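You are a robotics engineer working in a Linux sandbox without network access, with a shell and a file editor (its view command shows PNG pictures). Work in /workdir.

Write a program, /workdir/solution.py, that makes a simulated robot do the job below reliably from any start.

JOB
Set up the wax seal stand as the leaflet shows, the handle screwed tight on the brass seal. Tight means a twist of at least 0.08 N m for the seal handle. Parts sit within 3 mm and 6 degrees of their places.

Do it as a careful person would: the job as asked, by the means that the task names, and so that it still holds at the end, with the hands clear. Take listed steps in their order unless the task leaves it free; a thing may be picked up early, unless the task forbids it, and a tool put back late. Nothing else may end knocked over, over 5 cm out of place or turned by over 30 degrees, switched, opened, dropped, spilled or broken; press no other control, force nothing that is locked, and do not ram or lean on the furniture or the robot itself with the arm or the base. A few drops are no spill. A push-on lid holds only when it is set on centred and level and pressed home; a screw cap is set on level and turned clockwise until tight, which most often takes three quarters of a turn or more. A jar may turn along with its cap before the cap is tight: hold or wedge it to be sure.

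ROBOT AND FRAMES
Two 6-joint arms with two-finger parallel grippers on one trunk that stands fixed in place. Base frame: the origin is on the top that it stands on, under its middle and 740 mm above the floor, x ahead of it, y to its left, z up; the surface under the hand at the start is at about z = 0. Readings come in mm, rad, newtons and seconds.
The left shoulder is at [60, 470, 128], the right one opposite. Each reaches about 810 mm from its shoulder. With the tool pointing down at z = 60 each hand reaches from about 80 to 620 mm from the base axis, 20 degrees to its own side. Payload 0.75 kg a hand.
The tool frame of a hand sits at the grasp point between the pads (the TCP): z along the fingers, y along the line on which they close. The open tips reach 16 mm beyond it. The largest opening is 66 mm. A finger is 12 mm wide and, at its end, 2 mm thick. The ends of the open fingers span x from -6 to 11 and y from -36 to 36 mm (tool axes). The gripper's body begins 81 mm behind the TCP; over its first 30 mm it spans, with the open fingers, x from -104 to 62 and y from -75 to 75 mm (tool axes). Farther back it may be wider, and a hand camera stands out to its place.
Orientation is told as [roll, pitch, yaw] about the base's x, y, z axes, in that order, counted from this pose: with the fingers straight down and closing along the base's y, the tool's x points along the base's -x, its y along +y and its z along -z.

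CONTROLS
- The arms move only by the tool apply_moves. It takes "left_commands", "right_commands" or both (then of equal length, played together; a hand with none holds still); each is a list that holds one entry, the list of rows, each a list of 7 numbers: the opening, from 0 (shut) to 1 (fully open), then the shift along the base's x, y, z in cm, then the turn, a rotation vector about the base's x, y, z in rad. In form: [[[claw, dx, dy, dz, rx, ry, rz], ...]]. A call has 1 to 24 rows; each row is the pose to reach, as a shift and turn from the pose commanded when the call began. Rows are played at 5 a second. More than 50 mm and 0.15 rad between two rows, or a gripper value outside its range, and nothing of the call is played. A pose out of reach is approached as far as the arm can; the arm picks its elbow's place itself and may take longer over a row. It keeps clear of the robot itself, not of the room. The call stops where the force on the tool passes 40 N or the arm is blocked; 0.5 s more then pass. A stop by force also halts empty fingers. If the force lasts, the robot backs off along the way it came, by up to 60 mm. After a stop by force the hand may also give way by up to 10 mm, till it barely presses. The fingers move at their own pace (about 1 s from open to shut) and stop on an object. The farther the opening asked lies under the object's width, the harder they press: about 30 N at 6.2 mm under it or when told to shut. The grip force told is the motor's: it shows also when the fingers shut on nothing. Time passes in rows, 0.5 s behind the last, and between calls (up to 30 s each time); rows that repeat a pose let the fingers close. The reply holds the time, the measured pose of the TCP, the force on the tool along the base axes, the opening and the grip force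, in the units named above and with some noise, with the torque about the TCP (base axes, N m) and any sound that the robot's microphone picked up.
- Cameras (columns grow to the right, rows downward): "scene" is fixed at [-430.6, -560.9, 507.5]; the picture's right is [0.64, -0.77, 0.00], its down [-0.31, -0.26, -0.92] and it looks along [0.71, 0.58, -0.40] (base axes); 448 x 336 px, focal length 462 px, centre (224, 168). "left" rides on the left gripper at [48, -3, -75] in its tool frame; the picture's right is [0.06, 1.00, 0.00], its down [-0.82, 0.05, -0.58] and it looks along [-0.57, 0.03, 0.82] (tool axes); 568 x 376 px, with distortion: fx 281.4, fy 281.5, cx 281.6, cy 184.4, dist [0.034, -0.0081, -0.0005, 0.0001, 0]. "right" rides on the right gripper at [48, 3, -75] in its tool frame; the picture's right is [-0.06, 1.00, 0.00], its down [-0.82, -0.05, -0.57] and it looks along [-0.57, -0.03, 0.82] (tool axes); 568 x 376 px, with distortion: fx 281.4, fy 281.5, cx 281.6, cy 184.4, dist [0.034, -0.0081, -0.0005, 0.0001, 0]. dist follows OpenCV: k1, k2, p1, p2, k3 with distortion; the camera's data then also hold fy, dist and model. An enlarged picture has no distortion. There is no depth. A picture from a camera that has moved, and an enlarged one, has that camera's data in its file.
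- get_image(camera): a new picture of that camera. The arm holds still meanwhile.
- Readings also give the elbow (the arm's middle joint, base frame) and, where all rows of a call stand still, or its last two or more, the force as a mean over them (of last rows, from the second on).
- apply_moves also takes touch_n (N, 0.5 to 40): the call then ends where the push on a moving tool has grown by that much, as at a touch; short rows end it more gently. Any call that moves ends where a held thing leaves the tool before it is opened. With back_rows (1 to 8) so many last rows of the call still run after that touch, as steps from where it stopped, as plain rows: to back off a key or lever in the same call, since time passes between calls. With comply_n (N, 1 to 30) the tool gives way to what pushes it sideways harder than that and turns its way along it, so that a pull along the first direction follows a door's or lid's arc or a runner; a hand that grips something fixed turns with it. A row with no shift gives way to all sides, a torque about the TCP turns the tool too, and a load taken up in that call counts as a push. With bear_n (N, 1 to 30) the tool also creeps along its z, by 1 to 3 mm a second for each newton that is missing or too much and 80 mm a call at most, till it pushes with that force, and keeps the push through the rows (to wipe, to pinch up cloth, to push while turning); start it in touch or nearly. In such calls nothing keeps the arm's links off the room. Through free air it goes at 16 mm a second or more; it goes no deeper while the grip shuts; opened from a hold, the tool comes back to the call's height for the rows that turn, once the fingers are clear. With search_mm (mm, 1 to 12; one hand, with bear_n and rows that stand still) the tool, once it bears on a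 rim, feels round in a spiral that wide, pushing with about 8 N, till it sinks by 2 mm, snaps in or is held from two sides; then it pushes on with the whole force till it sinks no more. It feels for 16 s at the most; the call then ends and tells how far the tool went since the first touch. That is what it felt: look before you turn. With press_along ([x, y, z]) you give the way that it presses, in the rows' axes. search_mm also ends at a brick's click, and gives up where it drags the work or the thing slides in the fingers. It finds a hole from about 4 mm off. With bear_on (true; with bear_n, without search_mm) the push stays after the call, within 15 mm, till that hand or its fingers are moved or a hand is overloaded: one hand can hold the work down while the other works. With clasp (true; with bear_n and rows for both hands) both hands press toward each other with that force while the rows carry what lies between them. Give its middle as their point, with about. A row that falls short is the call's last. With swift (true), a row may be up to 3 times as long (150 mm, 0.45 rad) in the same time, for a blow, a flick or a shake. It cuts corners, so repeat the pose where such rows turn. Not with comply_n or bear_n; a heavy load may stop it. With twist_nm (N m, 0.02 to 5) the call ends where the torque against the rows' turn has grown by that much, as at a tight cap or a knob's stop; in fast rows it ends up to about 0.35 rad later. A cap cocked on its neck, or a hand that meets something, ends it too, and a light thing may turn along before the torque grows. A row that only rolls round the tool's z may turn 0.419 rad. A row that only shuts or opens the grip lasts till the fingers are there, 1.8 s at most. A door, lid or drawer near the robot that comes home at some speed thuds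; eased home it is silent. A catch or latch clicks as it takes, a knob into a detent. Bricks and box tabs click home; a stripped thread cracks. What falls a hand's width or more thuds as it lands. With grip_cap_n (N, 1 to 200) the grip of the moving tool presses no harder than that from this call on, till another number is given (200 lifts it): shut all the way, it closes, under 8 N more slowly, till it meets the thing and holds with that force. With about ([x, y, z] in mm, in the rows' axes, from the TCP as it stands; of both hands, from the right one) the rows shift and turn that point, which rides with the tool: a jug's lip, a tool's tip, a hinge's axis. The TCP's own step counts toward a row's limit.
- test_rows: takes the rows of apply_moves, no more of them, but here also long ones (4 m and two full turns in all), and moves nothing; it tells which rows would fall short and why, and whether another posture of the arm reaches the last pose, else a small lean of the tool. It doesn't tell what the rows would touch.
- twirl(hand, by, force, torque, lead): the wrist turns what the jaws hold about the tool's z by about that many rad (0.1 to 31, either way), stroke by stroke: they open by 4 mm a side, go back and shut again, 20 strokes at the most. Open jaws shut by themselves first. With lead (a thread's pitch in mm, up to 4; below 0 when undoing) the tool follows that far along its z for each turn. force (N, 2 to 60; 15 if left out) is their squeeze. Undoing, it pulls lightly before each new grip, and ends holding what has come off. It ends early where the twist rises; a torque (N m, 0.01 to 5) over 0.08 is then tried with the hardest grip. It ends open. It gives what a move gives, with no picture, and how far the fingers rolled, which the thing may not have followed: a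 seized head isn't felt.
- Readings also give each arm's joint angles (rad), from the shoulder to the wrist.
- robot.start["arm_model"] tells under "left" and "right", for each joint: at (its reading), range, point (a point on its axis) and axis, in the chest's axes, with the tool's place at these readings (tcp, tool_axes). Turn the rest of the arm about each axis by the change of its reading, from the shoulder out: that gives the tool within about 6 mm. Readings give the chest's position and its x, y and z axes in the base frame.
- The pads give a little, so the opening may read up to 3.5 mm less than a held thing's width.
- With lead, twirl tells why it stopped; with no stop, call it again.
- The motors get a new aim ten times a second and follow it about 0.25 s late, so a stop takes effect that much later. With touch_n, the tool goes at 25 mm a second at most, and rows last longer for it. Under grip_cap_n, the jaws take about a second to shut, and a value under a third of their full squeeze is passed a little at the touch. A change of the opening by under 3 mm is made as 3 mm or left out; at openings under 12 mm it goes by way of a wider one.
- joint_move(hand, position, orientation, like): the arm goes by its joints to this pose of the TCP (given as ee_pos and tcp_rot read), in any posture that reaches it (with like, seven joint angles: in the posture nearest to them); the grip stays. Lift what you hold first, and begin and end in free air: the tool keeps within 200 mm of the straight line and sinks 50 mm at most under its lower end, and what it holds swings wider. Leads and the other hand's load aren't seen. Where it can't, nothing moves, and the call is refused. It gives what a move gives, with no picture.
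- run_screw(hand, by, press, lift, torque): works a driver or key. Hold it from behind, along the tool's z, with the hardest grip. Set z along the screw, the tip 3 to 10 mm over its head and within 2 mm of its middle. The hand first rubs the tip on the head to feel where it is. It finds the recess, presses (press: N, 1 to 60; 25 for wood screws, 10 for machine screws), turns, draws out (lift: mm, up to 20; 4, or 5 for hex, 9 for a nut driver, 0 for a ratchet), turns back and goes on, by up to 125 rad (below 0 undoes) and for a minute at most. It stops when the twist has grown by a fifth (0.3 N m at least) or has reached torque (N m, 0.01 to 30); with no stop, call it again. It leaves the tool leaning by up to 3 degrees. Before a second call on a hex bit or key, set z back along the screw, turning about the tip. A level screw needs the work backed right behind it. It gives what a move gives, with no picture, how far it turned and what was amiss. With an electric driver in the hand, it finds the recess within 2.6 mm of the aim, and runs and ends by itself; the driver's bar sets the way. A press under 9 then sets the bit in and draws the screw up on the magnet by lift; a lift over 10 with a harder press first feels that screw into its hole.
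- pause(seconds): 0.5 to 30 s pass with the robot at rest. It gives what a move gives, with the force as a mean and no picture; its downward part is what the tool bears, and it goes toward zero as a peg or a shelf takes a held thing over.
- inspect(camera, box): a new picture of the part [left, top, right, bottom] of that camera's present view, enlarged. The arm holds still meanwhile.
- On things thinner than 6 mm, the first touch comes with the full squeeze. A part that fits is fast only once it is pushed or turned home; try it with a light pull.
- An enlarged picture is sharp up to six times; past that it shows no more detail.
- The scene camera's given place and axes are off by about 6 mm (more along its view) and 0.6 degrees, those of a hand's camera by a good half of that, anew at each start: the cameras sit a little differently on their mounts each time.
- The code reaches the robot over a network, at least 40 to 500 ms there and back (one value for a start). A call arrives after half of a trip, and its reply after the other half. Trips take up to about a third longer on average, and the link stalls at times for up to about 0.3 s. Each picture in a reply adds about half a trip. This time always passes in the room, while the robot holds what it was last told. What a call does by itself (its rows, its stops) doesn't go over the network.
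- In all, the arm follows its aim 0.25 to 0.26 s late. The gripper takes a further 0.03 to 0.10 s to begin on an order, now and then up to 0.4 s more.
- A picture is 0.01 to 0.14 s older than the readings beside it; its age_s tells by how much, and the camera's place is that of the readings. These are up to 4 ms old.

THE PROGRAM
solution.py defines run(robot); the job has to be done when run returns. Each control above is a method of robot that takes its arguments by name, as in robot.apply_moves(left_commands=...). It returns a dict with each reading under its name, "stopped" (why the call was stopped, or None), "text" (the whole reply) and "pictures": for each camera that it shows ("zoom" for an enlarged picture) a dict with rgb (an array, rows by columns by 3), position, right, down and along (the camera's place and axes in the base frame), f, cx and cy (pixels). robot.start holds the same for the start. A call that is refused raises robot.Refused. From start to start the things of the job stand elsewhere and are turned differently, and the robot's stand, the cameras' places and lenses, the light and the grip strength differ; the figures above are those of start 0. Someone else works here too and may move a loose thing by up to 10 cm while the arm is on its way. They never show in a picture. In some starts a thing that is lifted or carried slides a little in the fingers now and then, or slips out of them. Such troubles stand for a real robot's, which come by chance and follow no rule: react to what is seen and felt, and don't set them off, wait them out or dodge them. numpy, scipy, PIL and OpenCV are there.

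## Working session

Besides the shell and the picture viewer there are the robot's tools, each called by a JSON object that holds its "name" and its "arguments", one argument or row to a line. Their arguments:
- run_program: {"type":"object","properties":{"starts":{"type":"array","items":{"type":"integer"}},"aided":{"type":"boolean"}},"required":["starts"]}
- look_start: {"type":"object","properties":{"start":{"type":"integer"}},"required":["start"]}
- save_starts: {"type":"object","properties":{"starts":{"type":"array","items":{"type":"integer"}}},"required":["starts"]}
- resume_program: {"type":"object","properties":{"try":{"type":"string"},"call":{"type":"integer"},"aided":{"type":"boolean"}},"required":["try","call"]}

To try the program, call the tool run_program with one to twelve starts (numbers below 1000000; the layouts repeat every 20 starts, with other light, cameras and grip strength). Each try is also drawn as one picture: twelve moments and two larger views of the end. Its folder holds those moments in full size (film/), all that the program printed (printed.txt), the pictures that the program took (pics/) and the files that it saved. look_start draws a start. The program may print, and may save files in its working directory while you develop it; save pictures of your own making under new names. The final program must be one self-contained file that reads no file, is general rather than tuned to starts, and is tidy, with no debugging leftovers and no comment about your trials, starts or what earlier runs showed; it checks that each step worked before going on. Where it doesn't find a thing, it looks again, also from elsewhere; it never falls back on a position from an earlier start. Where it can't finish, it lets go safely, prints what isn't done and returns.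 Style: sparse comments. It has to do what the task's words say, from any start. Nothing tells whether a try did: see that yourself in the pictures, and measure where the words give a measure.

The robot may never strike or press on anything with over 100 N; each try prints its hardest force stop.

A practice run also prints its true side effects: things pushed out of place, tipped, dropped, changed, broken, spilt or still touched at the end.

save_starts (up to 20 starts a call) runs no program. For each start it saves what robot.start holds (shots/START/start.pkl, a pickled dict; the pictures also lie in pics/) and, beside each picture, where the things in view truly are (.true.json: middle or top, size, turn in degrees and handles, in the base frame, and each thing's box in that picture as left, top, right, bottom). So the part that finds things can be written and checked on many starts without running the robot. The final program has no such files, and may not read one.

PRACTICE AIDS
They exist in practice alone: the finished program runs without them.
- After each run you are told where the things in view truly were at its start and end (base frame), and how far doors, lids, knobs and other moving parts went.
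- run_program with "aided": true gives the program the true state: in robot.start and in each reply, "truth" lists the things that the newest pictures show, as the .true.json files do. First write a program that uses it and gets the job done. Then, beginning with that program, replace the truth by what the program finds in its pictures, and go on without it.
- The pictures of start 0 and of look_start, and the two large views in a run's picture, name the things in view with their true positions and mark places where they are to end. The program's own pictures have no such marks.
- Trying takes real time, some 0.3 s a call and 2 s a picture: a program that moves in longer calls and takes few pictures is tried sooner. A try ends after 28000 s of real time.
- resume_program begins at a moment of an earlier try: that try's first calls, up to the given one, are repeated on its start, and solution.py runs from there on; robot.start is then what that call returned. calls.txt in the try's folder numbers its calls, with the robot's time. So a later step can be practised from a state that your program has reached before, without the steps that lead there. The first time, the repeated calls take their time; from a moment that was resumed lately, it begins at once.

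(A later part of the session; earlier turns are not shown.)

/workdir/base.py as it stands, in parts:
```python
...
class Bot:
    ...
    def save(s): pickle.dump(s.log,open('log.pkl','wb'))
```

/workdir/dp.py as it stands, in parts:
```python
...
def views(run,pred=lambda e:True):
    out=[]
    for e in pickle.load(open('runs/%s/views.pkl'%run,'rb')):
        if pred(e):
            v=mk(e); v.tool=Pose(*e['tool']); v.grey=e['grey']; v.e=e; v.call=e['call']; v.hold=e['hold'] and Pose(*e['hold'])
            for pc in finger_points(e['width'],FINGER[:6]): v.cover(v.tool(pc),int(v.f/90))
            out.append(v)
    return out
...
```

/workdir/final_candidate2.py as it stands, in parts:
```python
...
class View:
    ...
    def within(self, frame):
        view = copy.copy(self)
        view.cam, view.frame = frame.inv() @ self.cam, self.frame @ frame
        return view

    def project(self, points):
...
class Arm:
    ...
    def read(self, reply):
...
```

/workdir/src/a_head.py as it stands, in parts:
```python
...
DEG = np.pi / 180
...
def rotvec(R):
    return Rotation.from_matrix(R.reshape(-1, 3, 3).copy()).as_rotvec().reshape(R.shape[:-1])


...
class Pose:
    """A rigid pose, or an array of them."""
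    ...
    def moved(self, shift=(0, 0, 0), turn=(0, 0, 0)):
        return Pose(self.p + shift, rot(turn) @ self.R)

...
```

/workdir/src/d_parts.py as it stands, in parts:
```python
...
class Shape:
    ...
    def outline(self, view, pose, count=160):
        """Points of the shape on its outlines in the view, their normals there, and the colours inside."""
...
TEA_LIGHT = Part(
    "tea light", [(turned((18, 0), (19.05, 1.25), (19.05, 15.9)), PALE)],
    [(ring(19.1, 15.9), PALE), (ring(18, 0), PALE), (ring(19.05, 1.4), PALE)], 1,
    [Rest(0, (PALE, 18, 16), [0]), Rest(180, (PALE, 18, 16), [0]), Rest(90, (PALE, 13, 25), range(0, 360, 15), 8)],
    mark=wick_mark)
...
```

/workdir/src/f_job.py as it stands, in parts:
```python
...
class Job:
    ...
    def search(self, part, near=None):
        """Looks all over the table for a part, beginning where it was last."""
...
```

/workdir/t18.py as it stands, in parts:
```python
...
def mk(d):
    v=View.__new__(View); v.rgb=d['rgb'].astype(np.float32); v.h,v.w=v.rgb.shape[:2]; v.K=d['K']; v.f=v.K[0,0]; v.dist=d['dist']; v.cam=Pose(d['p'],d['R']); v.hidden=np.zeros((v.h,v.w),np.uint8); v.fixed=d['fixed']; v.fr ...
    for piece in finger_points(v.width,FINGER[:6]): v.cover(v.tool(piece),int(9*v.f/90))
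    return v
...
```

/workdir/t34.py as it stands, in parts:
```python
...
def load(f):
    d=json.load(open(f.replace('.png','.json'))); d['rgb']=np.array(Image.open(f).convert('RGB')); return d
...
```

```bash
cd /workdir && sed -n 346,670p src/f_job.py; cat src/z_log.py
```

```text
            aside = self.aim(arm, middle, 190, yaw + 70, 30)
            if aside and self.notice(arm, aside):
                continue
            if plan:
                self.travel(arm, arm.solve(backed(pose @ plan[1], 45))[0])
            near = arm.fix(arm.look()) if plan else self.aim(arm, middle, 150, yaw - 20, 20)
            if near and self.notice(arm, near):
                continue
            share = 0
            if near:
                views = [near, arm.zoom(near, pose(part.points))] + [aside] * bool(aside and near.fixed)
                self.places[part], share = part.measure(views, pose)
            if share < 0.3:
                self.search(part, pose.p)
            elif plan and norm(pose.to(self.places[part])[3:]) < 12 * DEG and norm(pose.p - self.places[part].p) < 8:
                return plan
        raise Lost("no way was found to take the %s" % part.name)

    def take(self, arm, part, grasp):
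        width, pose = FITTINGS[part].width, self.places[part] @ grasp
        tips = pose(np.concatenate(finger_points(min(width + 9, FULL_OPENING))))
        pose = pose.moved(Z * max((ground_level(tips) + 0.5 - tips[:, 2]).max(), 0))
        check(arm.grip(width + 9))
        for distance in (22, 9, 3, 0):
            check(arm.straight(backed(pose, distance), 10))
        arm.settle(pose, [1.2, 1.2, 0.8])
        self.hold = arm.tool().inv() @ self.places[part]
        self.hold.p[1] -= self.hold(grasp.p[None])[0, 1]
        self.close_on(arm, part, gripped_width(part, grasp))
        self.held, self.carrier = part, arm
        check(arm.straight(arm.tool().moved(Z * 14), 6))
        self.check_hold(arm, True)

    def close_on(self, arm, part, width):
        arm.grip(0)
        if not -5 < arm.width - width < 2.5:
            raise Trouble("the %s was not gripped" % part.name)

    def check_hold(self, arm, first=False):
        """Measures how the part lies in the fingers, and the stand if that is near."""
        part = self.held
        view = arm.fix(arm.look())
        views = [view, arm.zoom(view, (view.tool @ self.hold)(part.points))]
        hold, share = part.gripped([v.within(view.tool) for v in views], self.hold, first)
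        doubt = 0.5 if part is SPOON else 0.36
        if share < doubt:
            swung, better = part.swung(view.within(view.tool), self.hold)
            if better > max(share + 0.2, 0.55) and part.apart(swung, hold) > 8:
                self.hold = swung
                raise Trouble("the %s has swung in the fingers" % part.name)
        if share < doubt - 0.15:
            raise Unseen("the %s is not seen in the hand" % part.name)
        self.hold = hold
        if norm(view.tool.p - self.stand.p) < 160:
            self.measure_stand(view)

    def measure_stand(self, view, wide=5):
        """Checks whether the stand has slid on the mat."""
        view = copy.copy(view)
        view.hidden = view.hidden.copy()
        for part, pose in self.places.items():
            for points, _ in part.pieces:
                view.cover((view.tool @ self.hold if part is self.held else pose)(points), 3)
        home = STAND_TOP.fit([view], Pose(), [0.4, 0.4, 0.01, 0.001, 0.001, 0.005], 2)
        slid = STAND_TOP.fit([view], self.stand, [3, 3, 0.01, 0.001, 0.001, 0.02], wide)
        stand, share = slid if slid[1] > home[1] + 0.06 else home
        if share > 0.35:
            for part in self.seated:
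                self.places[part] = stand @ self.stand.inv() @ self.places[part]
            self.stand = stand

    def let_go(self, arm):
        part = self.held
        self.places[part] = arm.tool() @ self.hold
        self.held = None
        arm.grip(FITTINGS[part].width + 9)
        self.withdraw(arm)

    def withdraw(self, arm):
        for distance in (12, 30):
            arm.give_way(arm.tool().R @ Z * -distance)

    def set_down(self, arm, place):
        self.travel(arm, arm.solve(place.moved(Z * 25) @ self.hold.inv())[0])
        with suppress(Unseen):
            self.check_hold(arm)
        for above in (12, 5, 1, -1.5):
            check(arm.straight(place.moved(Z * above) @ self.hold.inv(), 6))
        part = self.held
        self.let_go(arm)
        self.places[part] = place
        if part is SPOON and abs(place.R[2, 0]) > 0.5:
            self.search(part, place.p)

    # Seating parts

    def seat(self, arm, goal):
        """Lowers the held part to its goal on the stand, and lets it go once it is seen to be in."""
        part, entry = self.held, FITTINGS[self.held].entry

        def over(height):
            return self.stand @ goal.moved(Z * height) @ self.hold.inv()

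        def offset():
            return (arm.tool() @ self.hold).p - (self.stand @ goal).p

        def lowest():
            """The height at which the fingertips reach the stand's top."""
            return max(STAND_Z - over(0)(finger_points(arm.width)[0])[:, 2].min(), 0)

        def lined_up(slack):
            """Sinks in small steps, until it happens to hover right over the seat."""
            for above in (4, 2.5, 1.5, 1):
                pose = over(entry + above)
                if norm(arm.tool().to(pose)[3:]) < 0.5 * DEG:
                    pose = arm.tool().moved(Z * (entry + above) - offset())
                check(arm.straight(pose))
                if offset()[2] < entry + 2.5 and norm(offset()[:2]) < slack:
                    return True
                if offset()[2] < entry + 0.3:
                    return False
            return False

        self.travel(arm, arm.solve(over(entry + 22))[0])
        self.check_hold(arm)
        check(arm.straight(over(entry + 13), 8))
        for attempt in range(15):
            check(arm.straight(over(entry + 7), 8))
            if attempt % 3 == 0:
                self.check_hold(arm)
            floor = max(entry - 4, lowest())
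            if lined_up(FITTINGS[part].slack * (1 + attempt / 20)) or offset()[2] < entry - 1.2:
                check(arm.straight(arm.tool().moved(Z * min(floor - offset()[2], 0)), 2))
                self.check_hold(arm)
                if offset()[2] < (entry + floor) / 2 + 0.3:
                    break
            check(arm.straight(arm.tool().moved(Z * (entry + 10 - offset()[2])), 8))
        else:
            raise Trouble("the %s did not go in" % part.name)
        if part is HANDLE:
            goal = goal.moved(turn=-Z * np.clip(arm.limits[5, 1] - 0.2 - arm.q[5], 0, 0.8))
            check(arm.straight(over(-0.5)))
        elif offset()[2] > lowest() + 1.5:
            check(arm.straight(over(lowest()), 2))
        self.let_go(arm)

    def tighten(self):
        """Screws the handle down stroke by stroke, until the wrist feels it tight."""
        fitting, here = FITTINGS[HANDLE], Pose.stack([self.places[HANDLE]])
        arm = min(self.arms, key=lambda arm: self.efforts(arm, HANDLE, here, fitting.grasps[:fitting.seating])[1].min())

        def over(height):
            sight = arm.tool().R @ -X
            return Pose(self.places[HANDLE].p + Z * height, facing(np.arctan2(sight[1], sight[0])))

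        self.park(self.other(arm))
        check(arm.grip(fitting.width + 12))
        start = arm.solve(over(120))[0]
        self.travel(arm, np.r_[start[:5], -STROKE / 2])
        check(arm.anchor(arm.q))
        check(arm.straight(over(105)))
        self.measure_handle(arm)
        for height in (90, 70, 57):
            check(arm.straight(over(height), 10))
        frictions = [0.04]
        for stroke in range(18):
            to_go = self.measure_handle(arm)
            if stroke > 6 and to_go > THREAD - 0.5:
                del self.seated[HANDLE]
                raise Trouble("the handle's thread did not catch")
            arm.settle(over(57), [0.5, 0.5, 2.5])
            check(arm.bear_down())
            self.close_on(arm, HANDLE, fitting.width)
            if stroke > 1 and to_go > THREAD - 0.5:
                check(arm.straight(arm.tool().moved(-Z)))
            if to_go > 1:
                arm.roll(STROKE, twist_nm=0.25)
            ceiling = arm.tool().p[2] + 1.5
            while to_go <= 1 and arm.q[5] < STROKE / 2 and arm.tool().p[2] < ceiling and not self.tight:
                check(arm.roll(0.1))
                self.tight = arm.bears_twist(np.mean(frictions) + TIGHT) and to_go < 0.9
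            check(arm.grip(fitting.width + 12))
            if self.tight:
                self.seated[HANDLE] = self.seated[HANDLE].moved(-Z * THREAD)
                return check(arm.straight(over(115), 8))
            check(arm.roll(-STROKE / 2 - arm.q[5], 0.35))
            frictions.append(-arm.twist)
        raise Trouble("the handle did not get tight")

    def measure_handle(self, arm):
        """How far the handle, standing on the stud, is still above the seal."""
        view = arm.fix(arm.look())
        views = [view, arm.zoom(view, self.places[HANDLE](HANDLE.points))]
        pose, share = HANDLE.fit(views, self.places[HANDLE], [2, 2, 2, 0.03, 0.03, 0.01], 3, 0.5)
        miss = (self.stand.inv() @ pose).p - self.seated[HANDLE].p
        if share < 0.25 or norm(miss[:2]) > 4 or tilt(pose) > 8 * DEG:
            raise Trouble("the handle does not stand on the seal")
        self.places[HANDLE] = pose
        return miss[2] + THREAD

    def in_place(self, arm, part, seat, yaws):
        """Whether the part is seen to sit in its seat. In doubt, views from more sides are added."""
        views = []
        for yaw in yaws:
            goal = self.stand @ seat
            view = arm.fix(arm.look()) if yaw is None else self.aim(arm, goal(part.middle[None])[0], 170, yaw, 35)
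            if view is None:
                continue
            views += [view, arm.zoom(view, goal(part.points))]
            seated = part.fit(views, goal, [0.5, 0.5, 0.5, 0.01, 0.01, 0.02], 2)
            guesses = goal, goal.moved(Z * FITTINGS[part].entry)
            other = best_fit(part.fit(views, guess, [4, 4, 4, 0.15, 0.15, 0.1]) for guess in guesses)
            self.places[part], share = other if other[1] > seated[1] + 0.08 else seated
            if part is SPOON:
                roll, share = spoon_roll([v.within(other[0]) for v in views])
                self.places[part] = other[0] @ roll
            miss = goal.to(self.places[part])
            if share * part.marked(views, goal) > 0.33 and norm(miss[:3]) < 2.5 and norm(miss[3:5]) < 3.5 * DEG:
                return True
            if yaw is not None and view.fixed:
                self.measure_stand(view, 9)
        return False

    def review(self):
        """Looks at the topmost seated parts again, and takes those that have moved for loose."""
        for arm, stack in zip(self.arms, ((SPOON, STOVE, TEA_LIGHT), (HANDLE, SEAL))):
            for part in [part for part in stack if part in self.seated]:
                seat = self.stand.inv() @ self.places[part] if part is HANDLE else self.seated[part]
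                if self.in_place(arm, part, seat, (0, 70, -70)):
                    break
                del self.seated[part]
                self.tight &= part is not HANDLE

    # The job

    def move(self, part):
        """Seats the part, or puts it down where it can be taken for that."""
        arm, grasp, place, final = self.reach_for(part)
        self.take(arm, part, grasp)
        if not final:
            return self.set_down(arm, place)
        self.seat(arm, place)
        if self.in_place(arm, part, place, (None, 0, 70, -70)):
            self.seated[part] = place

    def put_aside(self, arm):
        """Puts the held part down on the mat: in one of its rests if that can be done, else as it is held."""
        part = self.held
        arm.give_way(Z * 15)
        as_held = part.dropped(Pose(FREE_MAT, arm.tool().R @ self.hold.R))
        for lying in [part.on_mat(part.rests)] + [[as_held.moved(Z * height)] for height in (0, 6, 15)]:
            places = self.spare_places(part, lying)
            effort = self.efforts(arm, part, places, Pose.stack([self.hold.inv()]))[1][:, 0]
            for k in np.argsort(effort + norm(places.p - arm.tool().p) / 100)[:min(np.isfinite(effort).sum(), 5)]:
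                with suppress(Blocked):
                    return self.set_down(arm, places[k])
        raise Trouble("there is no place to put down the %s" % part.name)

    def empty_hands(self):
        """Puts down what is held and frees the fingers. Returns the part that was lost, if any."""
        arm, part = self.carrier, self.held
        if part:
            arm.grip(0)
            if arm.width > gripped_width(part, self.hold.inv()) - 6:
                return self.put_aside(arm)
            self.held = None
            self.places[part] = arm.tool() @ self.hold
            arm.give_way(Z * 25)
            arm.grip(FULL_OPENING)
            return part
        for arm in self.arms:
            if arm.opening < FULL_OPENING:
                arm.grip(max(arm.opening, arm.width + 9 * (arm.opening == 0)))
                self.withdraw(arm)
        return None

    def undone(self):
        steps = ["the %s is not in its place" % part.name for part in PARTS if part not in self.seated]
        return steps + ["the handle is not screwed tight"] * (not self.tight)

    def work(self):
        setbacks, failed = 0, False
        for _ in range(40):
            try:
                if failed:
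                    lost = self.empty_hands()
                    near = lost and self.places.pop(lost).p
                    self.review()
                    if lost:
                        self.search(lost, near)
                    failed = False
                if not self.surveyed:
                    self.survey()
                loose = [part for part in PARTS if part not in self.seated]
                if loose:
                    self.move(loose[0])
                    continue
                if not self.tight:
                    self.tighten()
                self.review()
                if not self.undone():
                    return
            except self.troubles as trouble:
                setbacks, failed = setbacks + (5 if isinstance(trouble, Lost) else 1), True
                if self.choice:
                    self.failures[self.choice[0]][self.choice[1]] += 1
                if setbacks > 14:
                    raise

    def leave(self):
        with suppress(*self.troubles):
            self.empty_hands()
        for arm in self.arms:
            with suppress(*self.troubles):
                self.park(arm)


def run(robot):
    job = Job(robot)
    try:
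        job.work()
    except Exception as trouble:
        print("Stopped: %s." % trouble)
    job.leave()
    print("Not done: %s." % "; ".join(job.undone()) if job.undone() else "Done.")


import sys, pickle, traceback, time as _time
_log = open('log.txt', 'w'); _views = []; _calls = [0]; _job = [None]; _depth = [0]
np.set_printoptions(suppress=True, linewidth=200, precision=2)
def L(*a):
    print('%4d' % _calls[0], ' ' * _depth[0], *a, file=_log, flush=True)
def P(p):
    return None if p is None else '%s %s' % (p.p.round(2), np.degrees(rotvec(p.R)).round(1))
def wrap(cls, name, before=None, after=None):
    f = getattr(cls, name)
    def g(*a, **k):
        if before: L(name, before(*a, **k))
        _depth[0] += 1
        try: r = f(*a, **k)
        except _job[0].troubles as e:
            L(name, 'TROUBLE', e); raise
        finally: _depth[0] -= 1
        if after:
            t = after(r, *a, **k)
            if t is not None: L(name, '->', t)
        return r
    setattr(cls, name, g)
def _pack(v):
    return v if isinstance(v, dict) else dict(new=True, rgb=v.rgb.astype('u1'), K=v.K, dist=v.dist, p=v.cam.p, R=v.cam.R, tool=(v.tool.p, v.tool.R), width=v.width, grey=v.grey, side=v.side, call=v.call, held=v.held, hold=v.hold and (v.hold.p, v.hold.R), fixed=v.fixed)
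def _keep(v, a, box=None):
    _views.append(v); v.side = a.side; v.call = _calls[0]; v.held = _job[0].held and _job[0].held.name; v.hold = _job[0].hold
    if len(_views) > 13: _views[:-1] = [_pack(x) for x in _views[:-1]]
wrap(Arm, 'look', None, _keep)
_look = Arm.look
def _look2(a, box=None):
    q = a.q.copy(); t = a.tool(); v = _look(a, box)
    if np.abs(q - a.q).max() > .001: L('   crept', np.degrees(a.q - q), t.to(a.tool())[:3])
    return v
Arm.look = _look2
_fix = Arm.fix
def _fix2(a, v):
    t = a.tool(); r = _fix(a, v)
    if v.fixed and norm(t.p - a.tool().p) > .7: L('   refix', t.to(a.tool()) * [1, 1, 1, 57, 57, 57], 'resid', a.fixes[-1][1].to(v.cam) * [1, 1, 1, 57, 57, 57], 'sd', np.sqrt(np.diag(a.fixes[-1][2]))[:3])
    return r
Arm.fix = _fix2
_follow0 = Arm.follow
def _follow1(a, path, *x, **k):
    q = a.q.copy(); lag = a.lag.copy(); r = _follow0(a, path, *x, **k)
    if VERB: L('      q', a.q, 'want', np.degrees(path[-1] - q), 'err', np.degrees(a.q - path[-1]), 'lag0', np.degrees(lag), 'play', np.degrees(a.play))
    return r
Arm.follow = _follow1
VERB = 0
wrap(Arm, 'fix', None, lambda r, a, v: None if v.fixed else 'NOT FIXED')
wrap(Arm, 'straight', None, lambda r, a, pose, *x, **k: 'err %s F %s %s' % (pose.to(a.tool())[:3], a.force, r or ''))
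wrap(Arm, 'grip', None, lambda r, a, o, **k: '%s %.1f' % (o, a.width))
wrap(Arm, 'find_fingers', None, lambda r, a, v: '%s %s base %s grey %s' % (r, a.cal[12:15], a.cal[18:21], a.grey))
wrap(Part, 'find', None, lambda r, p, v, *a: '%s %s %.2f' % (p.name, P(r[0]), r[1]) if r[1] > .3 else None)
_fit = Part.follow
def _follow(p, views, guess, sd=LOOSE, *a, **k):
    r = _fit(p, views, guess, sd, *a, **k)
    if len(views) > 1 and not a and sd is LOOSE: L('follow', p.name, len(views), P(r[0]), 'moved', guess.to(r[0]) * [1, 1, 1, 57, 57, 57], '%.2f' % r[1])
    return r
Part.follow = _follow
def _part(j, a):
    return '%s part %s stand %s' % (j.held.name, P(a.tool() @ j.hold), P(j.stand))
wrap(Job, 'check_hold', None, lambda r, j, a, *x, **k: _part(j, a))
wrap(Job, 'plan', None, lambda r, j, p, *a, **k: r and '%s %s grasp %s lean %.0f goal %s %s' % (p.name, r[0].side, P(j.places[p] @ r[1]), np.degrees(angle((j.places[p] @ r[1]).R[:, 2], -Z)), P(r[2]), r[3]))
wrap(Job, 'in_place', None, lambda r, j, a, p, g, y: '%s %s miss %s' % (r, p.name, (j.stand @ g).to(j.places[p]) * [1, 1, 1, 57, 57, 57]))
_f2 = Shape.fit
def _fit2(p, views, guess, sd, *a, **k):
    r = _f2(p, views, guess, sd, *a, **k)
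    if isinstance(p, Part) and sys._getframe(1).f_code.co_name in ('in_place', 'measure_handle'): L('   fit', p.name, 'moved', guess.to(r[0]) * [1, 1, 1, 57, 57, 57], '%.2f' % r[1])
    return r
Shape.fit = _fit2
wrap(Job, 'measure_handle', None, lambda r, j, a: '%.2f %s tool %s' % (r, P(j.places[HANDLE]), a.tool().p))
wrap(Arm, 'bears_twist', None, lambda r, a, least: '%s least %.3f twist %.2f q5 %.2f' % (r, least, a.twist, a.q[5]) if a.twist > .12 or r else None)
wrap(Arm, 'roll', None, lambda r, a, t, *x, **k: 'z %.1f twist %.2f q5 %.2f' % (a.tool().p[2], a.twist, a.q[5]))
wrap(Arm, 'bear_down', None, lambda r, a: '%s F %s' % (a.tool().p, a.force))
wrap(Part, 'measure', None, lambda r, p, v, g: '%s %s tilt %.0f %.2f' % (p.name, P(r[0]), np.degrees(tilt(r[0])), r[1]))
_sr = spoon_roll
def spoon_roll(views):
    r = _sr(views); L('   roll %.1f %.2f' % (rotvec(r[0].R)[0] / DEG, r[1])); return r
wrap(Part, 'gripped', None, lambda r, p, v, g, f: '%s%s %s %.2f' % (p.name, '*' * f, g.to(r[0]) * [1, 1, 1, 57, 57, 57], r[1]))
_st = stove_turn
def stove_turn(views):
    r = _st(views)
    if abs(rotvec(r.R)[2]) > .01: L('   STOVE TURN %.0f' % (rotvec(r.R)[2] / DEG))
    return r
_fl = find_leaflet
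def find_leaflet(views):
    r = _fl(views); L('leaflet', r is REAR or P(r.pose @ LEAFLET.pose.inv())); return r
wrap(Part, 'swung', None, lambda r, p, v, g: 'SWUNG %s %s %.2f' % (p.name, g.to(r[0]) * [1, 1, 1, 57, 57, 57], r[1]))
wrap(Job, 'measure_stand', None, lambda r, j, v, *a: P(j.stand) if a else None)
wrap(Job, 'notice', None, lambda r, j, a, v: r or None)
for _n in 'survey search reach_for take seat let_go tighten empty_hands review set_down move leave'.split():
    if hasattr(Job, _n): wrap(Job, _n, lambda j, *a, **k: ' '.join(getattr(x, 'name', getattr(x, 'side', '')) for x in a))
class _Spy:
    def __init__(s, r): s._r = r; s.start = r.start; s.Refused = r.Refused
    def __getattr__(s, n):
        def f(**k):
            _calls[0] += 1
            r = getattr(s._r, n)(**k)
            extra = {a: b for a, b in k.items() if 'commands' not in a and a not in ('camera', 'box')}
            if r.get('stopped') or 'ound' in r.get('text', ''): L('CALL', n, extra, r.get('stopped'), '|', ' '.join(l for l in r['text'].splitlines() if not l.startswith(('left_', 'right_', 'chest', 'time_s', 'left joints', 'right joints')))[:700])
            return r
        return f
def BEFORE(job): pass
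def run(robot):
    job = _job[0] = Job(_Spy(robot)); t0 = _time.process_time()
    try: BEFORE(job); job.work()
    except Exception as e:
        traceback.print_exc(file=_log); print('EXC', repr(e))
    try: job.leave()
    except Exception as e:
        traceback.print_exc(file=_log); print('EXC2', repr(e))
    if job.undone(): print(job.undone())
    L('UNDONE', job.undone())
    L('end cpu %.0f' % (_time.process_time() - t0), {p.name: P(q) for p, q in job.places.items()})
    pickle.dump(dict(arms=[(a.cal, a.q, a.width) for a in job.arms], start={k: v for k, v in robot.start.items() if k != 'pictures'} | dict(pictures={s: robot.start['pictures'].get(s) for s in ('left', 'right')}), places={p.name: (q.p, q.R) for p, q in job.places.items()}, seated=[p.name for p in job.seated], held=job.held and job.held.name), open('state.pkl', 'wb'))
    pickle.dump([_pack(v) for v in _views], open('views.pkl', 'wb'))
    import resource; L('rss', resource.getrusage(resource.RUSAGE_SELF).ru_maxrss // 1024)
```

```bash
cd /workdir && cat t42.py t18.py ed.py tr.sh ev.sh sh.py; nproc
```

```text
from t18 import *
import re
def wick(view, pose):
    top = pose(Z[None] * 16)
    scale, shade = view.f / norm(view.cam.p - top[0]), np.log(view.rgb.mean(2) + 10)
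    dots = cv2.GaussianBlur(shade, (0, 0), 1.2 * scale) - cv2.GaussianBlur(shade, (0, 0), 0.5 * scale)
    cells = np.mgrid[-9:9.1:0.1, -9:9.1:0.1, 16:17].reshape(3, -1).T
    cells = cells[norm(cells[:, :2]) < 9]
    s = view.sample(dots[..., None], view.project(pose(cells)))[:, 0]
    k = s.argmax()
    return cells[k], s[k], s[norm(cells - cells[k]) > 3].max()
if __name__=='__main__':
  data=[]
  for r in sorted(glob.glob('runs/03[5-9]_*/views.pkl')+glob.glob('runs/055_*/views.pkl')+glob.glob('runs/06*/views.pkl')):
    V=pickle.load(open(r,'rb')); log=open(r[:-9]+'log.txt',errors='ignore').read()
    G={int(m[1]):(bool(m[2]),np.array(m[3].split(),float),float(m[4])) for m in re.finditer(r'(\d+)\s+gripped -> tea light(\*?) \[(.*?)\] ([\d.]+)',log)}
    seq=[(V[i-1],d,G[d['call']]) for i,d in enumerate(V) if d['call'] in G and d['held']=='tea light']
    if seq: data.append((r[5:-10],seq))
  pickle.dump(data,open('t42.pkl','wb'))
  small=[]; base=[]
  for r,seq in data:
    prev=None; out=[]
    for a,d,(first,step,share) in seq:
        v=mk(d); w=v.within(v.tool); hold=Pose(*d['hold']); new=hold.moved(step[:3],step[3:]/57)
        if first: ref=new
        c,s,s2=wick(w,ref)
        if first: base.append(np.r_[c[:2],s,s2])
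        else:
            mv=norm(c-prev); small.append((mv,s,s2))
            if mv>.45 or norm(step[:3])>1.2 or norm(step[3:5])>3: out.append('%d: wick %s fit %s %.0f %.2f'%(d['call'],(c-prev)[:2].round(1),step[[0,2]].round(1),step[4],share))
        prev=c
    if out: print(r,' | '.join(out))
  print(len(data),np.percentile(small,[1,50,90,95],axis=0).T,np.percentile(base,[0,5,50,95,100],axis=0).T)
import sys,glob,pickle,numpy as np
from solution import *
np.set_printoptions(suppress=True,precision=2,linewidth=160)
def mk(d):
    v=View.__new__(View); v.rgb=d['rgb'].astype(np.float32); v.h,v.w=v.rgb.shape[:2]; v.K=d['K']; v.f=v.K[0,0]; v.dist=d['dist']; v.cam=Pose(d['p'],d['R']); v.hidden=np.zeros((v.h,v.w),np.uint8); v.fixed=d['fixed']; v.frame=Pose(); v.grey=d['grey']; v.tool=Pose(*d['tool']); v.width=d['width']
    for piece in finger_points(v.width,FINGER[:6]): v.cover(v.tool(piece),int(9*v.f/90))
    return v
if __name__=='__main__':
  for r in sorted(glob.glob('runs/03[3-9]_*/views.pkl'))+glob.glob('runs/045_start189/views.pkl'):
    V=pickle.load(open(r,'rb')); out=[]
    for side in ('left','right'):
        own=[d for d in V if d['side']==side]
        if not own: continue
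        for d in own[:1 if '189' not in r else 5]:
            v=mk(d); v.cam=Pose(v.cam.p,v.cam.R); 
            if d is own[0] and '189' not in r: v.cam=v.cam.moved([200,0,0])
            v.grey=first_cast(v); fix=fix_on_mat(v,True,True); off=None
            if fix: v.cam=fix[0]; off=stand_offset(v)
            late=own[min(6,len(own)-1)]['grey']
            out.append('%s %s %s dcast %.2f'%(side[0],bool(fix),off is not None,np.log(v.grey[0]/v.grey[2]/late[0]*late[2])))
    if '189' in r or any('False' in o or abs(float(o.split()[-1]))>.06 for o in out): print(r[5:17],out)
def sub(f,a,b,n=1):
    f='/workdir/src/%s.py'%f
    s=open(f).read(); assert s.count(a)>=1,(f,a); open(f,'w').write(s.replace(a,b) if n==0 else s.replace(a,b,n))
def cut(f,a,b,new):
    f='/workdir/src/%s.py'%f
    s=open(f).read(); i=s.index(a); k=s.index(b,i); open(f,'w').write(s[:i]+new+s[k:])
#!/bin/sh
for d in runs/$1_*; do echo "== $d: $(grep -E 'TROUBLE|CALL|in_place -> False|search [a-z]+( light)? $' $d/log.txt | grep -vE 'move TROUBLE|joint_move|pause|twist_nm' | sed 's/  */ /g; s/CALL apply_moves {} stopped in row [0-9]* //' | cut -c1-${2:-75} | head -${3:-8} | tr '\n' '|')"; done
#!/bin/sh
for d in "$@"; do echo "=== $d"; grep -aE 'TOPPL|TROUBLE|measure ->|in_place|search [a-z]+( light)? $|CALL|set_down|  seat ' $d/log.txt | grep -vE 'move TROUBLE|joint_move|pause|twist_nm' | sed 's/  */ /g; s/\[ /[/g; s/CALL apply_moves {} stopped in row [0-9]* //; s/\] \[.*\] tilt/]/; s/measure -> //; s/in_place -> True \([a-z ]*\) miss.*/OK \1/; s/^ //' | cut -c1-90 | tr '\n' '|'; echo; done
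"""python3 sh.py run call call ... : mosaic of the views at these calls (with the held/nearest handle outline)"""
from t18 import *
from PIL import Image
V=pickle.load(open(sys.argv[1]+'/views.pkl','rb')); ims=[]
for c in map(int,sys.argv[2:]):
    d=min(V,key=lambda d:abs(d['call']-c)); im=cv2.resize(d['rgb'],(426,282),interpolation=cv2.INTER_AREA)
    cv2.putText(im,'%d %s'%(d['call'],d['side']),(4,14),0,.5,(0,255,0),1); ims.append(im)
while len(ims)%3: ims.append(ims[0]*0)
Image.fromarray(np.vstack([np.hstack(ims[i:i+3]) for i in range(0,len(ims),3)])).save('m.png')
2
```

```bash
cd /workdir && grep -anE 'gripped|check_hold|TROUBLE|seat |in_place|fit tea|plan ->|let_go|measure ->' runs/065_start198/log.txt | sed 's/  */ /g' | cut -c1-170 | head -40; echo; grep -anE 'gripped|check_hold|TROUBLE|seat |in_place|fit tea|plan ->|let_go|measure ->' runs/065_start218/log.txt | sed 's/  */ /g' | cut -c1-170 | head -50
```

```text
22: 60 measure -> handle [-46.29 160.45 23.96] [-10.6 92.3 10.3] tilt 93 0.27
25: 65 measure -> handle [ -30.73 -312.58 6.95] [ 34.2 80.8 -37.3] tilt 86 0.52
28: 65 plan -> tea light left grasp [121.36 203.02 28.3 ] [178.4 -7.2 18.6] lean 12 goal [ 0. 0. 23.] [ 0. 0. -40.] True
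30: 69 measure -> handle [ -29.04 -308.63 7.85] [ 34.6 79.2 -38.6] tilt 84 0.64
32: 73 measure -> tea light [127.44 202.17 8. ] [-0. -0. -8.1] tilt 0 0.76
41: 82 gripped -> tea light* [-0.85 -0.18 1.03 0.8 -2.05 0.65] 0.73
42: 82 check_hold -> tea light part [127.93 202.53 17.29] [ 1.4 2.4 -8.1] stand [0. 0. 0.] [0. 0. 0.]
43: 82 seat left 
44: 87 gripped -> tea light [ -7.61 0.47 -3.04 0.21 -24.78 -0.84] 0.54
45: 87 check_hold -> tea light part [-5.86 4.98 54.05] [ 8.3 24. -38.9] stand [ 0.22 0.22 -0. ] [ 0. 0. -0.]
48: 91 gripped -> tea light [ 0.29 0.39 0.72 -0.1 -1.42 -5.19] 0.53
49: 91 check_hold -> tea light part [ 0.82 0.32 36.56] [ -2.6 2.8 -35.8] stand [ 0.17 0.29 -0. ] [ 0. -0. -0.]
66: 109 gripped -> tea light [-0.22 0.1 0.1 -0.02 -0.66 -1.29] 0.52
67: 109 check_hold -> tea light part [-0.74 -0.15 28.89] [ -1. 0.2 -39.1] stand [ 0.19 0.33 -0. ] [ 0. -0. 0.]
70: 113 gripped -> tea light [-0.16 0.13 0.04 -0.02 0.31 -1.67] 0.59
71: 113 check_hold -> tea light part [ 0.62 0.65 36.68] [ -1.1 0.3 -38.8] stand [ 0.17 0.22 -0. ] [ 0. -0. -0.]
76: 119 gripped -> tea light [-0.23 0.12 -0.11 -0.04 -0.29 -1.54] 0.62
77: 119 check_hold -> tea light part [-0.02 -0.47 28.77] [ -1.4 0. -39. ] stand [ 0.22 0.16 -0. ] [ 0. -0. 0.]
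92: 135 gripped -> tea light [-0. -0.01 0.1 0.01 0.35 -0.11] 0.59
93: 135 check_hold -> tea light part [ 1.97 -0.34 36.78] [ -0.3 -0.8 -39.7] stand [ 0.1 0.19 -0. ] [ 0. -0. -0.]
105: 148 gripped -> tea light [-0.06 0.02 -0.04 -0. -0.24 -0.23] 0.58
106: 148 check_hold -> tea light part [ 0.85 -1.38 28.67] [ -0.3 0.2 -39.7] stand [ 0.22 0.23 -0. ] [ 0. -0. 0.]
115: 158 gripped -> tea light [-0. -0.04 0.06 0.01 0.23 0.33] 0.59
116: 158 check_hold -> tea light part [ 1.44 0.85 35.3 ] [ -0. -0.6 -40.3] stand [ 0.19 0.2 -0. ] [ 0. -0. -0.]
135: 178 gripped -> tea light [ 0.05 -0.02 0.11 0. 0.32 -0.03] 0.57
136: 178 check_hold -> tea light part [ 0.37 0.52 35.37] [ -0.2 -0.5 -40. ] stand [ 0.15 0.28 -0. ] [ 0. -0. -0.]
142: 185 gripped -> tea light [-0.1 -0.05 -0.03 0.01 -0.25 0.44] 0.60
143: 185 check_hold -> tea light part [ 0.92 0.34 28.47] [ -0.1 -0.1 -40.3] stand [ 0.24 0.25 -0. ] [ 0. -0. 0.]
150: 193 gripped -> tea light [-1.39 0.68 -0.23 -1.18 -4.46 -1.76] 0.68
151: 193 check_hold -> tea light part [-0.79 0.71 27.65] [ -0.2 4.9 -39.5] stand [ 0.14 0.33 -0. ] [ 0. -0. 0.]
153: 194 let_go left
157: 199 fit tea light moved [ 0.11 -0.32 0.06 0.04 0. -0.19] 0.14
158: 205 fit tea light moved [ 0.08 -0.24 0.1 -0.03 -0.04 -0.07] 0.14
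160: 207 fit tea light moved [ 0.07 -0.22 0.09 -0.02 -0.12 -0.06] 0.13
162: 211 fit tea light moved [ 0.15 -0.25 0.1 -0.05 -0.15 0.01] 0.13
164: 211 in_place -> False tea light miss [ 6.13 -4.63 6.31 -12.77 -15.61 -2.33]
167: 211 plan -> tea light right grasp [-1.32 2.25 48.16] [159.4 -61.8 28.9] lean 20 goal [ 0. 0. 23.] [ 0. 0. -40.] True
173: 221 measure -> tea light [ 6.35 -3.77 28.58] [-24.6 10.6 131.8] tilt 21 0.49
174: 221 plan -> tea light right grasp [-0.84 3.8 47.28] [155.5 -66.7 29. ] lean 21 goal [ 0. 0. 23.] [ 0. 0. 120.] True
180: 228 measure -> tea light [ 6.43 -3.56 28.68] [-24.9 8.7 139.4] tilt 20 0.44

19: 39 measure -> handle [ 10.44 184.38 15.76] [ 82.4 40.4 -104.7] tilt 76 0.26
23: 47 measure -> handle [-44.04 160.18 19.4 ] [ 12.8 87.4 -13.8] tilt 88 0.28
27: 64 measure -> handle [-32.95 160.03 15.93] [ 16.9 82.5 -18.8] tilt 84 0.30
30: 69 measure -> handle [ 32.62 165.93 15.84] [ 112.7 5.5 -135.7] tilt 79 0.27
33: 73 measure -> handle [ -31.01 -312.62 6.96] [ 34. 80.6 -37.3] tilt 85 0.60
36: 73 plan -> tea light left grasp [121.01 201.77 28.26] [-178.8 -3. -18.7] lean 12 goal [ 0. 0. 23.] [ 0. 0. -40.] True
38: 77 measure -> handle [ -29.55 -309.12 7.85] [ 34.8 79. -38.2] tilt 84 0.61
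40: 81 measure -> tea light [127.49 202.21 8.04] [-0. 0. -1.5] tilt 0 0.75
50: 91 gripped -> tea light* [-1.99 -0.44 1.93 0.58 -4.65 0.1 ] 0.72
51: 91 check_hold -> tea light part [125.53 204.29 15.97] [ 1. 4.9 -1.6] stand [0. 0. 0.] [0. 0. 0.]
52: 91 seat left 
54: 96 gripped -> tea light [ 2.97 0.18 1.72 -0.01 1.61 -0.11] 0.52
55: 96 check_hold -> tea light part [ 2.86 -3.11 51.52] [ -0.7 -1.4 -39.8] stand [0.2 0.24 0. ] [ 0. 0. -0.]
58: 100 gripped -> tea light [ 0.01 -0.01 -0.01 -0.01 0.13 -0.13] 0.53
59: 100 check_hold -> tea light part [ 0.4 0.28 38.3 ] [ -0. -0.1 -39.9] stand [ 0.19 0.16 -0. ] [0. 0. 0.]
62: 104 gripped -> tea light [ 0.01 0.01 -0.02 -0. 0.04 -0.06] 0.55
63: 104 check_hold -> tea light part [ 0.54 -0.56 27.73] [ 0. -0.3 -39.7] stand [ 0.21 0.16 -0. ] [0. 0. 0.]
65: 105 let_go left
69: 110 fit tea light moved [-0.67 0.75 -1.17 -0.25 -0.23 -0.07] 0.44
70: 110 in_place -> True tea light miss [-0.67 0.75 -1.17 -0.25 -0.23 -0.07]
73: 110 plan -> stove right grasp [ 119.25 -214.46 53.77] [175.2 -41.5 -0. ] lean 0 goal [ 0. 0. 23.] [ 0. 0. 90.] True
76: 121 measure -> stove [ 121.75 -215.42 7.87] [ 0. 0. 63.1] tilt 0 0.62
86: 131 gripped -> stove* [ 0.21 0.22 0.18 -0.22 -0.38 0.1 ] 0.71
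87: 131 check_hold -> stove part [ 120.76 -215.71 19.05] [ 0.5 1.2 63. ] stand [ 0.21 0.16 -0. ] [0. 0. 0.]
88: 131 seat right 
89: 135 gripped -> stove [-0. -0.04 0.08 0.15 0.06 -0.19] 0.73
90: 135 check_hold -> stove part [ 0.77 -1.42 51.34] [-0. -0.4 90. ] stand [0.35 0.23 0. ] [ 0. -0. -0.1]
93: 139 gripped -> stove [-0.04 -0.01 0.02 0.04 -0.03 -0.08] 0.73
94: 139 check_hold -> stove part [-1.89 -0.08 35.37] [ 0.2 0.5 89.7] stand [0.19 0.29 0. ] [ 0. -0. -0.1]
99: 145 gripped -> stove [-0.1 -0.01 0.01 0.01 -0.11 0.12] 0.73
100: 145 check_hold -> stove part [ 0.23 0.45 26.04] [ 0.2 0.2 89.9] stand [0.31 0.28 0. ] [ 0. -0. -0.]
102: 146 let_go right
107: 151 in_place -> True stove miss [-0.11 -0.2 -0.32 0.16 0.64 -0.26]
110: 151 plan -> spoon left grasp [-28.39 156.89 28.02] [-178.6 -0.4 7.3] lean 5 goal [ 0. 0. 82.3] [ 0. 0. 90.] True
114: 161 measure -> spoon [-81.35 156.81 22.21] [-0.3 3.5 0.9] tilt 3 0.67
124: 170 gripped -> spoon* [-0.17 0.63 0. -2.57 -0.31 -0.71] 0.84
125: 170 check_hold -> spoon part [-82.8 159.14 32.51] [-2. 4.2 1.7] stand [0.31 0.28 0. ] [ 0. -0. -0.]
126: 170 seat left 
128: 175 gripped -> spoon [ 0.26 -0.05 0.56 -4.83 0.47 0.05] 0.77
129: 175 check_hold -> spoon part [ -0.68 -0.37 107.93] [-3.3 -4.3 89.8] stand [0.11 0. 0. ] [ 0. -0. -0.]
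133: 179 gripped -> spoon [ 0.24 -0.12 -0.11 0.49 -0.41 0.06] 0.76
134: 179 check_hold -> spoon part [-0.66 0.82 95.83] [ 0.4 0.6 90.1] stand [0.13 0. 0. ] [ 0. -0. -0.]
140: 185 gripped -> spoon [ 0.04 -0.05 -0.06 -1.71 -0.13 0.04] 0.79
141: 185 check_hold -> spoon part [ 0.38 0. 89.41] [-1.2 -1.4 90.3] stand [0.07 0. 0. ] [ 0. -0. -0.]
143: 186 let_go left
149: 191 in_place -> True spoon miss [ 0.35 -0.42 -0.11 -0.22 1.95 1.06]
152: 191 plan -> seal right grasp [ -3.97 -166.94 28.72] [-131.4 123. -0. ] lean 0 goal [ 0. -68. 23.] [0. 0. 0.] True
153: 191 reach_for TROUBLE there is no free way for the left arm
154: 191 move TROUBLE there is no free way for the left arm
158: 193 straight TROUBLE a pose is out of reach
```

```bash
cd /workdir && python3 t42.py 2>&1 | cut -c1-260 | tail -40
```

```text
036_start127 53: wick [0.  0.7] fit [ 1.8 -2.1] 3 0.59
036_start133 58: wick [0.4 0.7] fit [-0.3  0.1] 1 0.53
036_start138 119: wick [ 0.  -0.1] fit [ 0.4 -1. ] 0 0.71
037_start141 54: wick [-0.1  0. ] fit [-0.3  2.1] 0 0.63
037_start148 56: wick [-0.4 -1. ] fit [0.9 0.3] 0 0.47
037_start149 70: wick [-1.6 -0.4] fit [-1.3 -0.3] -1 0.54
037_start150 49: wick [2.9 2. ] fit [-4.2  0.2] -17 0.65 | 53: wick [-0.5  0. ] fit [-0.1  0. ] -0 0.66 | 75: wick [-0.2 -0.2] fit [1.2 0.3] 19 0.71
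037_start151 52: wick [ 0.6 -0.2] fit [ 0.1 -0. ] 0 0.61
038_start155 74: wick [0.  0.1] fit [-0.5  1.4] -2 0.56
038_start160 64: wick [1.7 0. ] fit [-1.9  2.3] -20 0.61
038_start162 90: wick [0.4 0.7] fit [0.1 0. ] 2 0.62
038_start163 49: wick [ 3.9 -1.5] fit [2.4 2. ] -2 0.64 | 73: wick [ 4.4 -1.5] fit [4.8 1.3] 2 0.63
039_start168 71: wick [0.5 0.5] fit [ 0.6 -0.1] 4 0.61 | 86: wick [0. 0.] fit [ 0.6 10.7] 10 0.67
039_start170 57: wick [-1.1 -2. ] fit [-2.1  0.7] -1 0.68
039_start173 54: wick [0.  0.1] fit [-0.2  2.1] 1 0.60
039_start176 48: wick [ 0.3 -0.4] fit [ 0.1 -0. ] -1 0.75
055_start307 51: wick [0.3 0.7] fit [ 1.6 -1.9] 2 0.56
055_start419 50: wick [ 0.  -0.5] fit [-0.   0.1] 0 0.53
055_start444 69: wick [-0.1  0.6] fit [0.1 0.1] -1 0.60
055_start459 54: wick [-0.9 -0.1] fit [0. 0.] 0 0.54
055_start473 51: wick [-0.7  0. ] fit [-0.4 -0.1] 0 0.68 | 55: wick [ 0.1 -0.1] fit [-0.1  1.6] 3 0.61
061_start191 51: wick [-5.4  1.9] fit [-2.  -1.9] -6 0.55 | 75: wick [ 1.6 -0.7] fit [-8.9  5.1] -20 0.52 | 81: wick [-0.3  0.2] fit [0.9 0.1] 9 0.63
061_start192 48: wick [ 0.7 -0.1] fit [ 0. -0.] 0 0.59
061_start401 94: wick [1.7 0.6] fit [0.8 1.8] 2 0.60 | 129: wick [-0.5 -0.3] fit [0.1 0. ] 1 0.60
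064_start193 51: wick [2.2 1. ] fit [0.7 2.6] 2 0.70 | 74: wick [-0.6 -0.1] fit [0.4 0.1] 2 0.51
064_start207 52: wick [ 0.1 -0.1] fit [ 1.1 -1. ] 1 0.59
064_start508 75: wick [0.4 0.5] fit [ 0.5 -0. ] 3 0.55
065_start198 87: wick [-2.8 -0.4] fit [-7.6 -3. ] -25 0.54 | 193: wick [0.  0.1] fit [-1.4 -0.2] -4 0.68
065_start218 96: wick [3.4 0.1] fit [3.  1.7] 2 0.52
065_start238 131: wick [ 2.9 -0.3] fit [1.2 0.5] -2 0.46
89 [[0.   0.1  0.41 0.73]
 [0.09 0.15 0.22 0.25]
 [0.01 0.02 0.04 0.05]] [[-0.7  -0.6   0.1   1.04  1.2 ]
 [-0.7  -0.54  0.    0.6   0.8 ]
 [ 0.05  0.07  0.13  0.23  0.33]
 [ 0.01  0.01  0.02  0.05  0.05]]
```

```bash
cd /workdir && cat > t43.py <<'E'
from t42 import *
from PIL import Image
data=dict(pickle.load(open('t42.pkl','rb')))
def draw(d,poses):
    v=mk(d); w=v.within(v.tool); im=np.ascontiguousarray(d['rgb'].copy())
    for p,c in poses:
        pts,_,_=TEA_LIGHT.outline(w,p,300)
        for u in w.project(p(pts)): cv2.circle(im,tuple(int(round(x)) for x in u),1,c,-1)
    return im
if __name__=='__main__':
    ims=[]
    for r,k in [a.split(':') for a in sys.argv[1:]]:
        a,d,(first,step,share)=data[r][int(k)]
        hold=Pose(*d['hold']); new=hold.moved(step[:3],step[3:]/57)
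        im=draw(d,[(hold,(0,255,0)),(new,(255,0,0))]); print(d['rgb'].shape, d['K'][0,0], hold.p, rotvec(hold.R)/DEG)
        ims.append(cv2.resize(im,(568,376),interpolation=cv2.INTER_AREA))
    while len(ims)%2: ims.append(ims[0]*0)
    Image.fromarray(np.vstack([np.hstack(ims[i:i+2]) for i in range(0,len(ims),2)])).save('m.png')
E
python3 t43.py 065_start198:0 065_start198:1 065_start218:0 065_start218:1 065_start218:2 065_start218:3
```

```text
(377, 568, 3) 667.2 [ 0.7  -0.12 20.83] [-178.66   -0.07  -19.03]
(377, 568, 3) 678.8 [-0.15 -0.3  21.86] [-177.42   -0.95  -22.14]
(377, 568, 3) 695.7 [ 1.53  0.11 21.03] [178.72  -0.36  18.46]
(377, 568, 3) 717.5 [-0.46 -0.33 22.96] [-177.87    0.32  -25.74]
(377, 568, 3) 710.8 [ 2.5  -0.16 24.68] [-178.25    0.5   -23.22]
(377, 568, 3) 710.8 [ 2.51 -0.16 24.67] [-178.3     0.71  -23.03]
```

View /workdir/m.png

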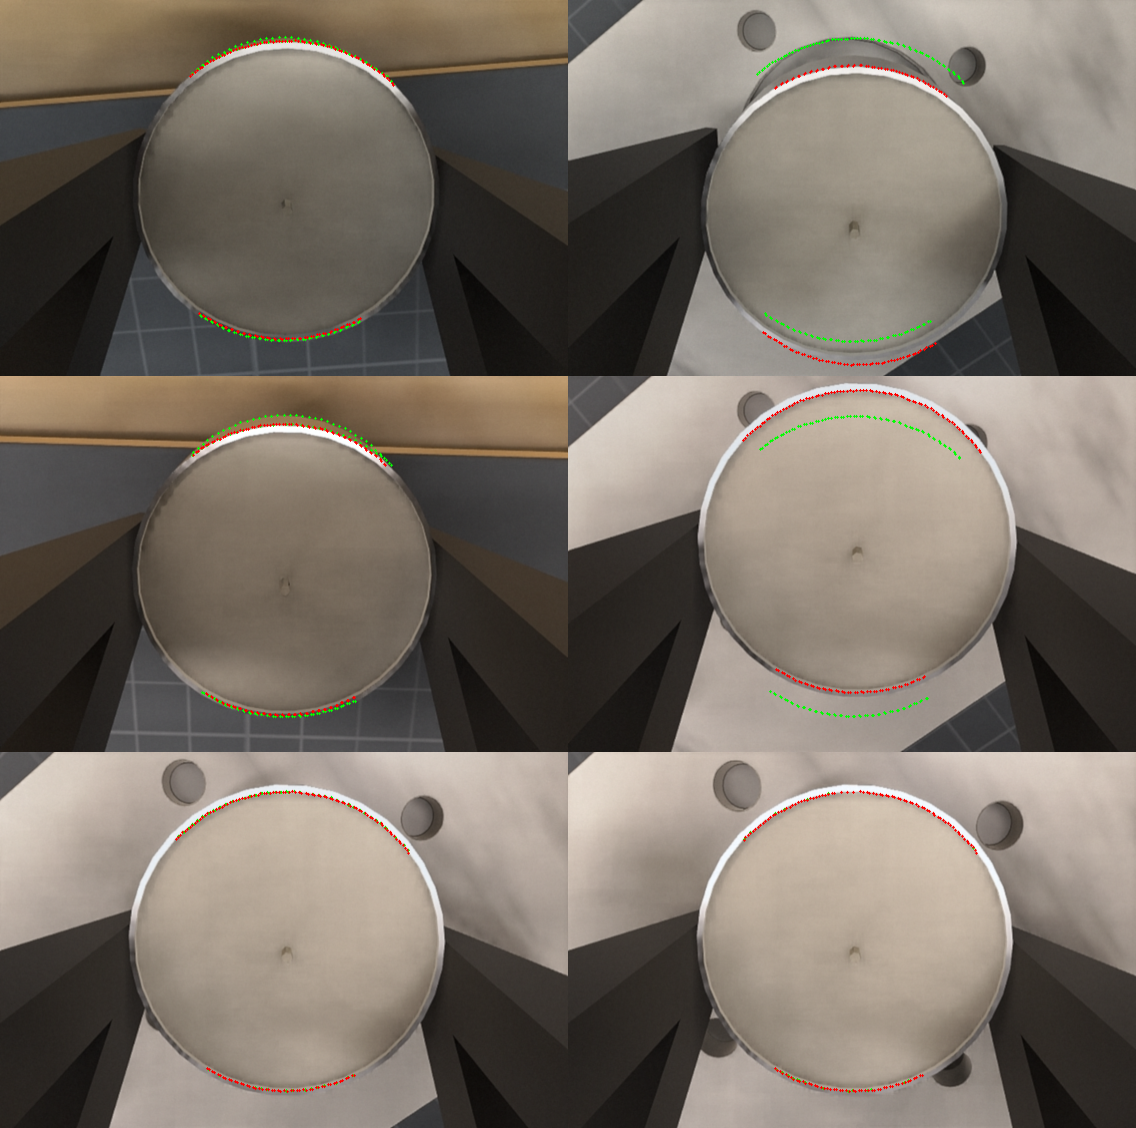

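```bash
cd /workdir && cat > t44.py <<'E'
from t42 import *
from PIL import Image
ims=[]
for r in ['065_start198','065_start218','064_start193','061_start191']:
    V=pickle.load(open('runs/%s/views.pkl'%r,'rb')); log=open('runs/%s/log.txt'%r,errors='ignore').read()
    c=int(re.search(r'(\d+)\s+measure -> tea light',log)[1]); c2=int(re.search(r'(\d+)\s+in_place -> \w+ tea light',log)[1])
    for cc in (c,c2):
        d=min(V,key=lambda d:abs(d['call']-cc)); ims.append(d['rgb'][:376])
Image.fromarray(np.vstack([np.hstack(ims[i:i+2]) for i in range(0,len(ims),2)])).save('m.png')
E
python3 t44.py
```

```text
(no output)
```

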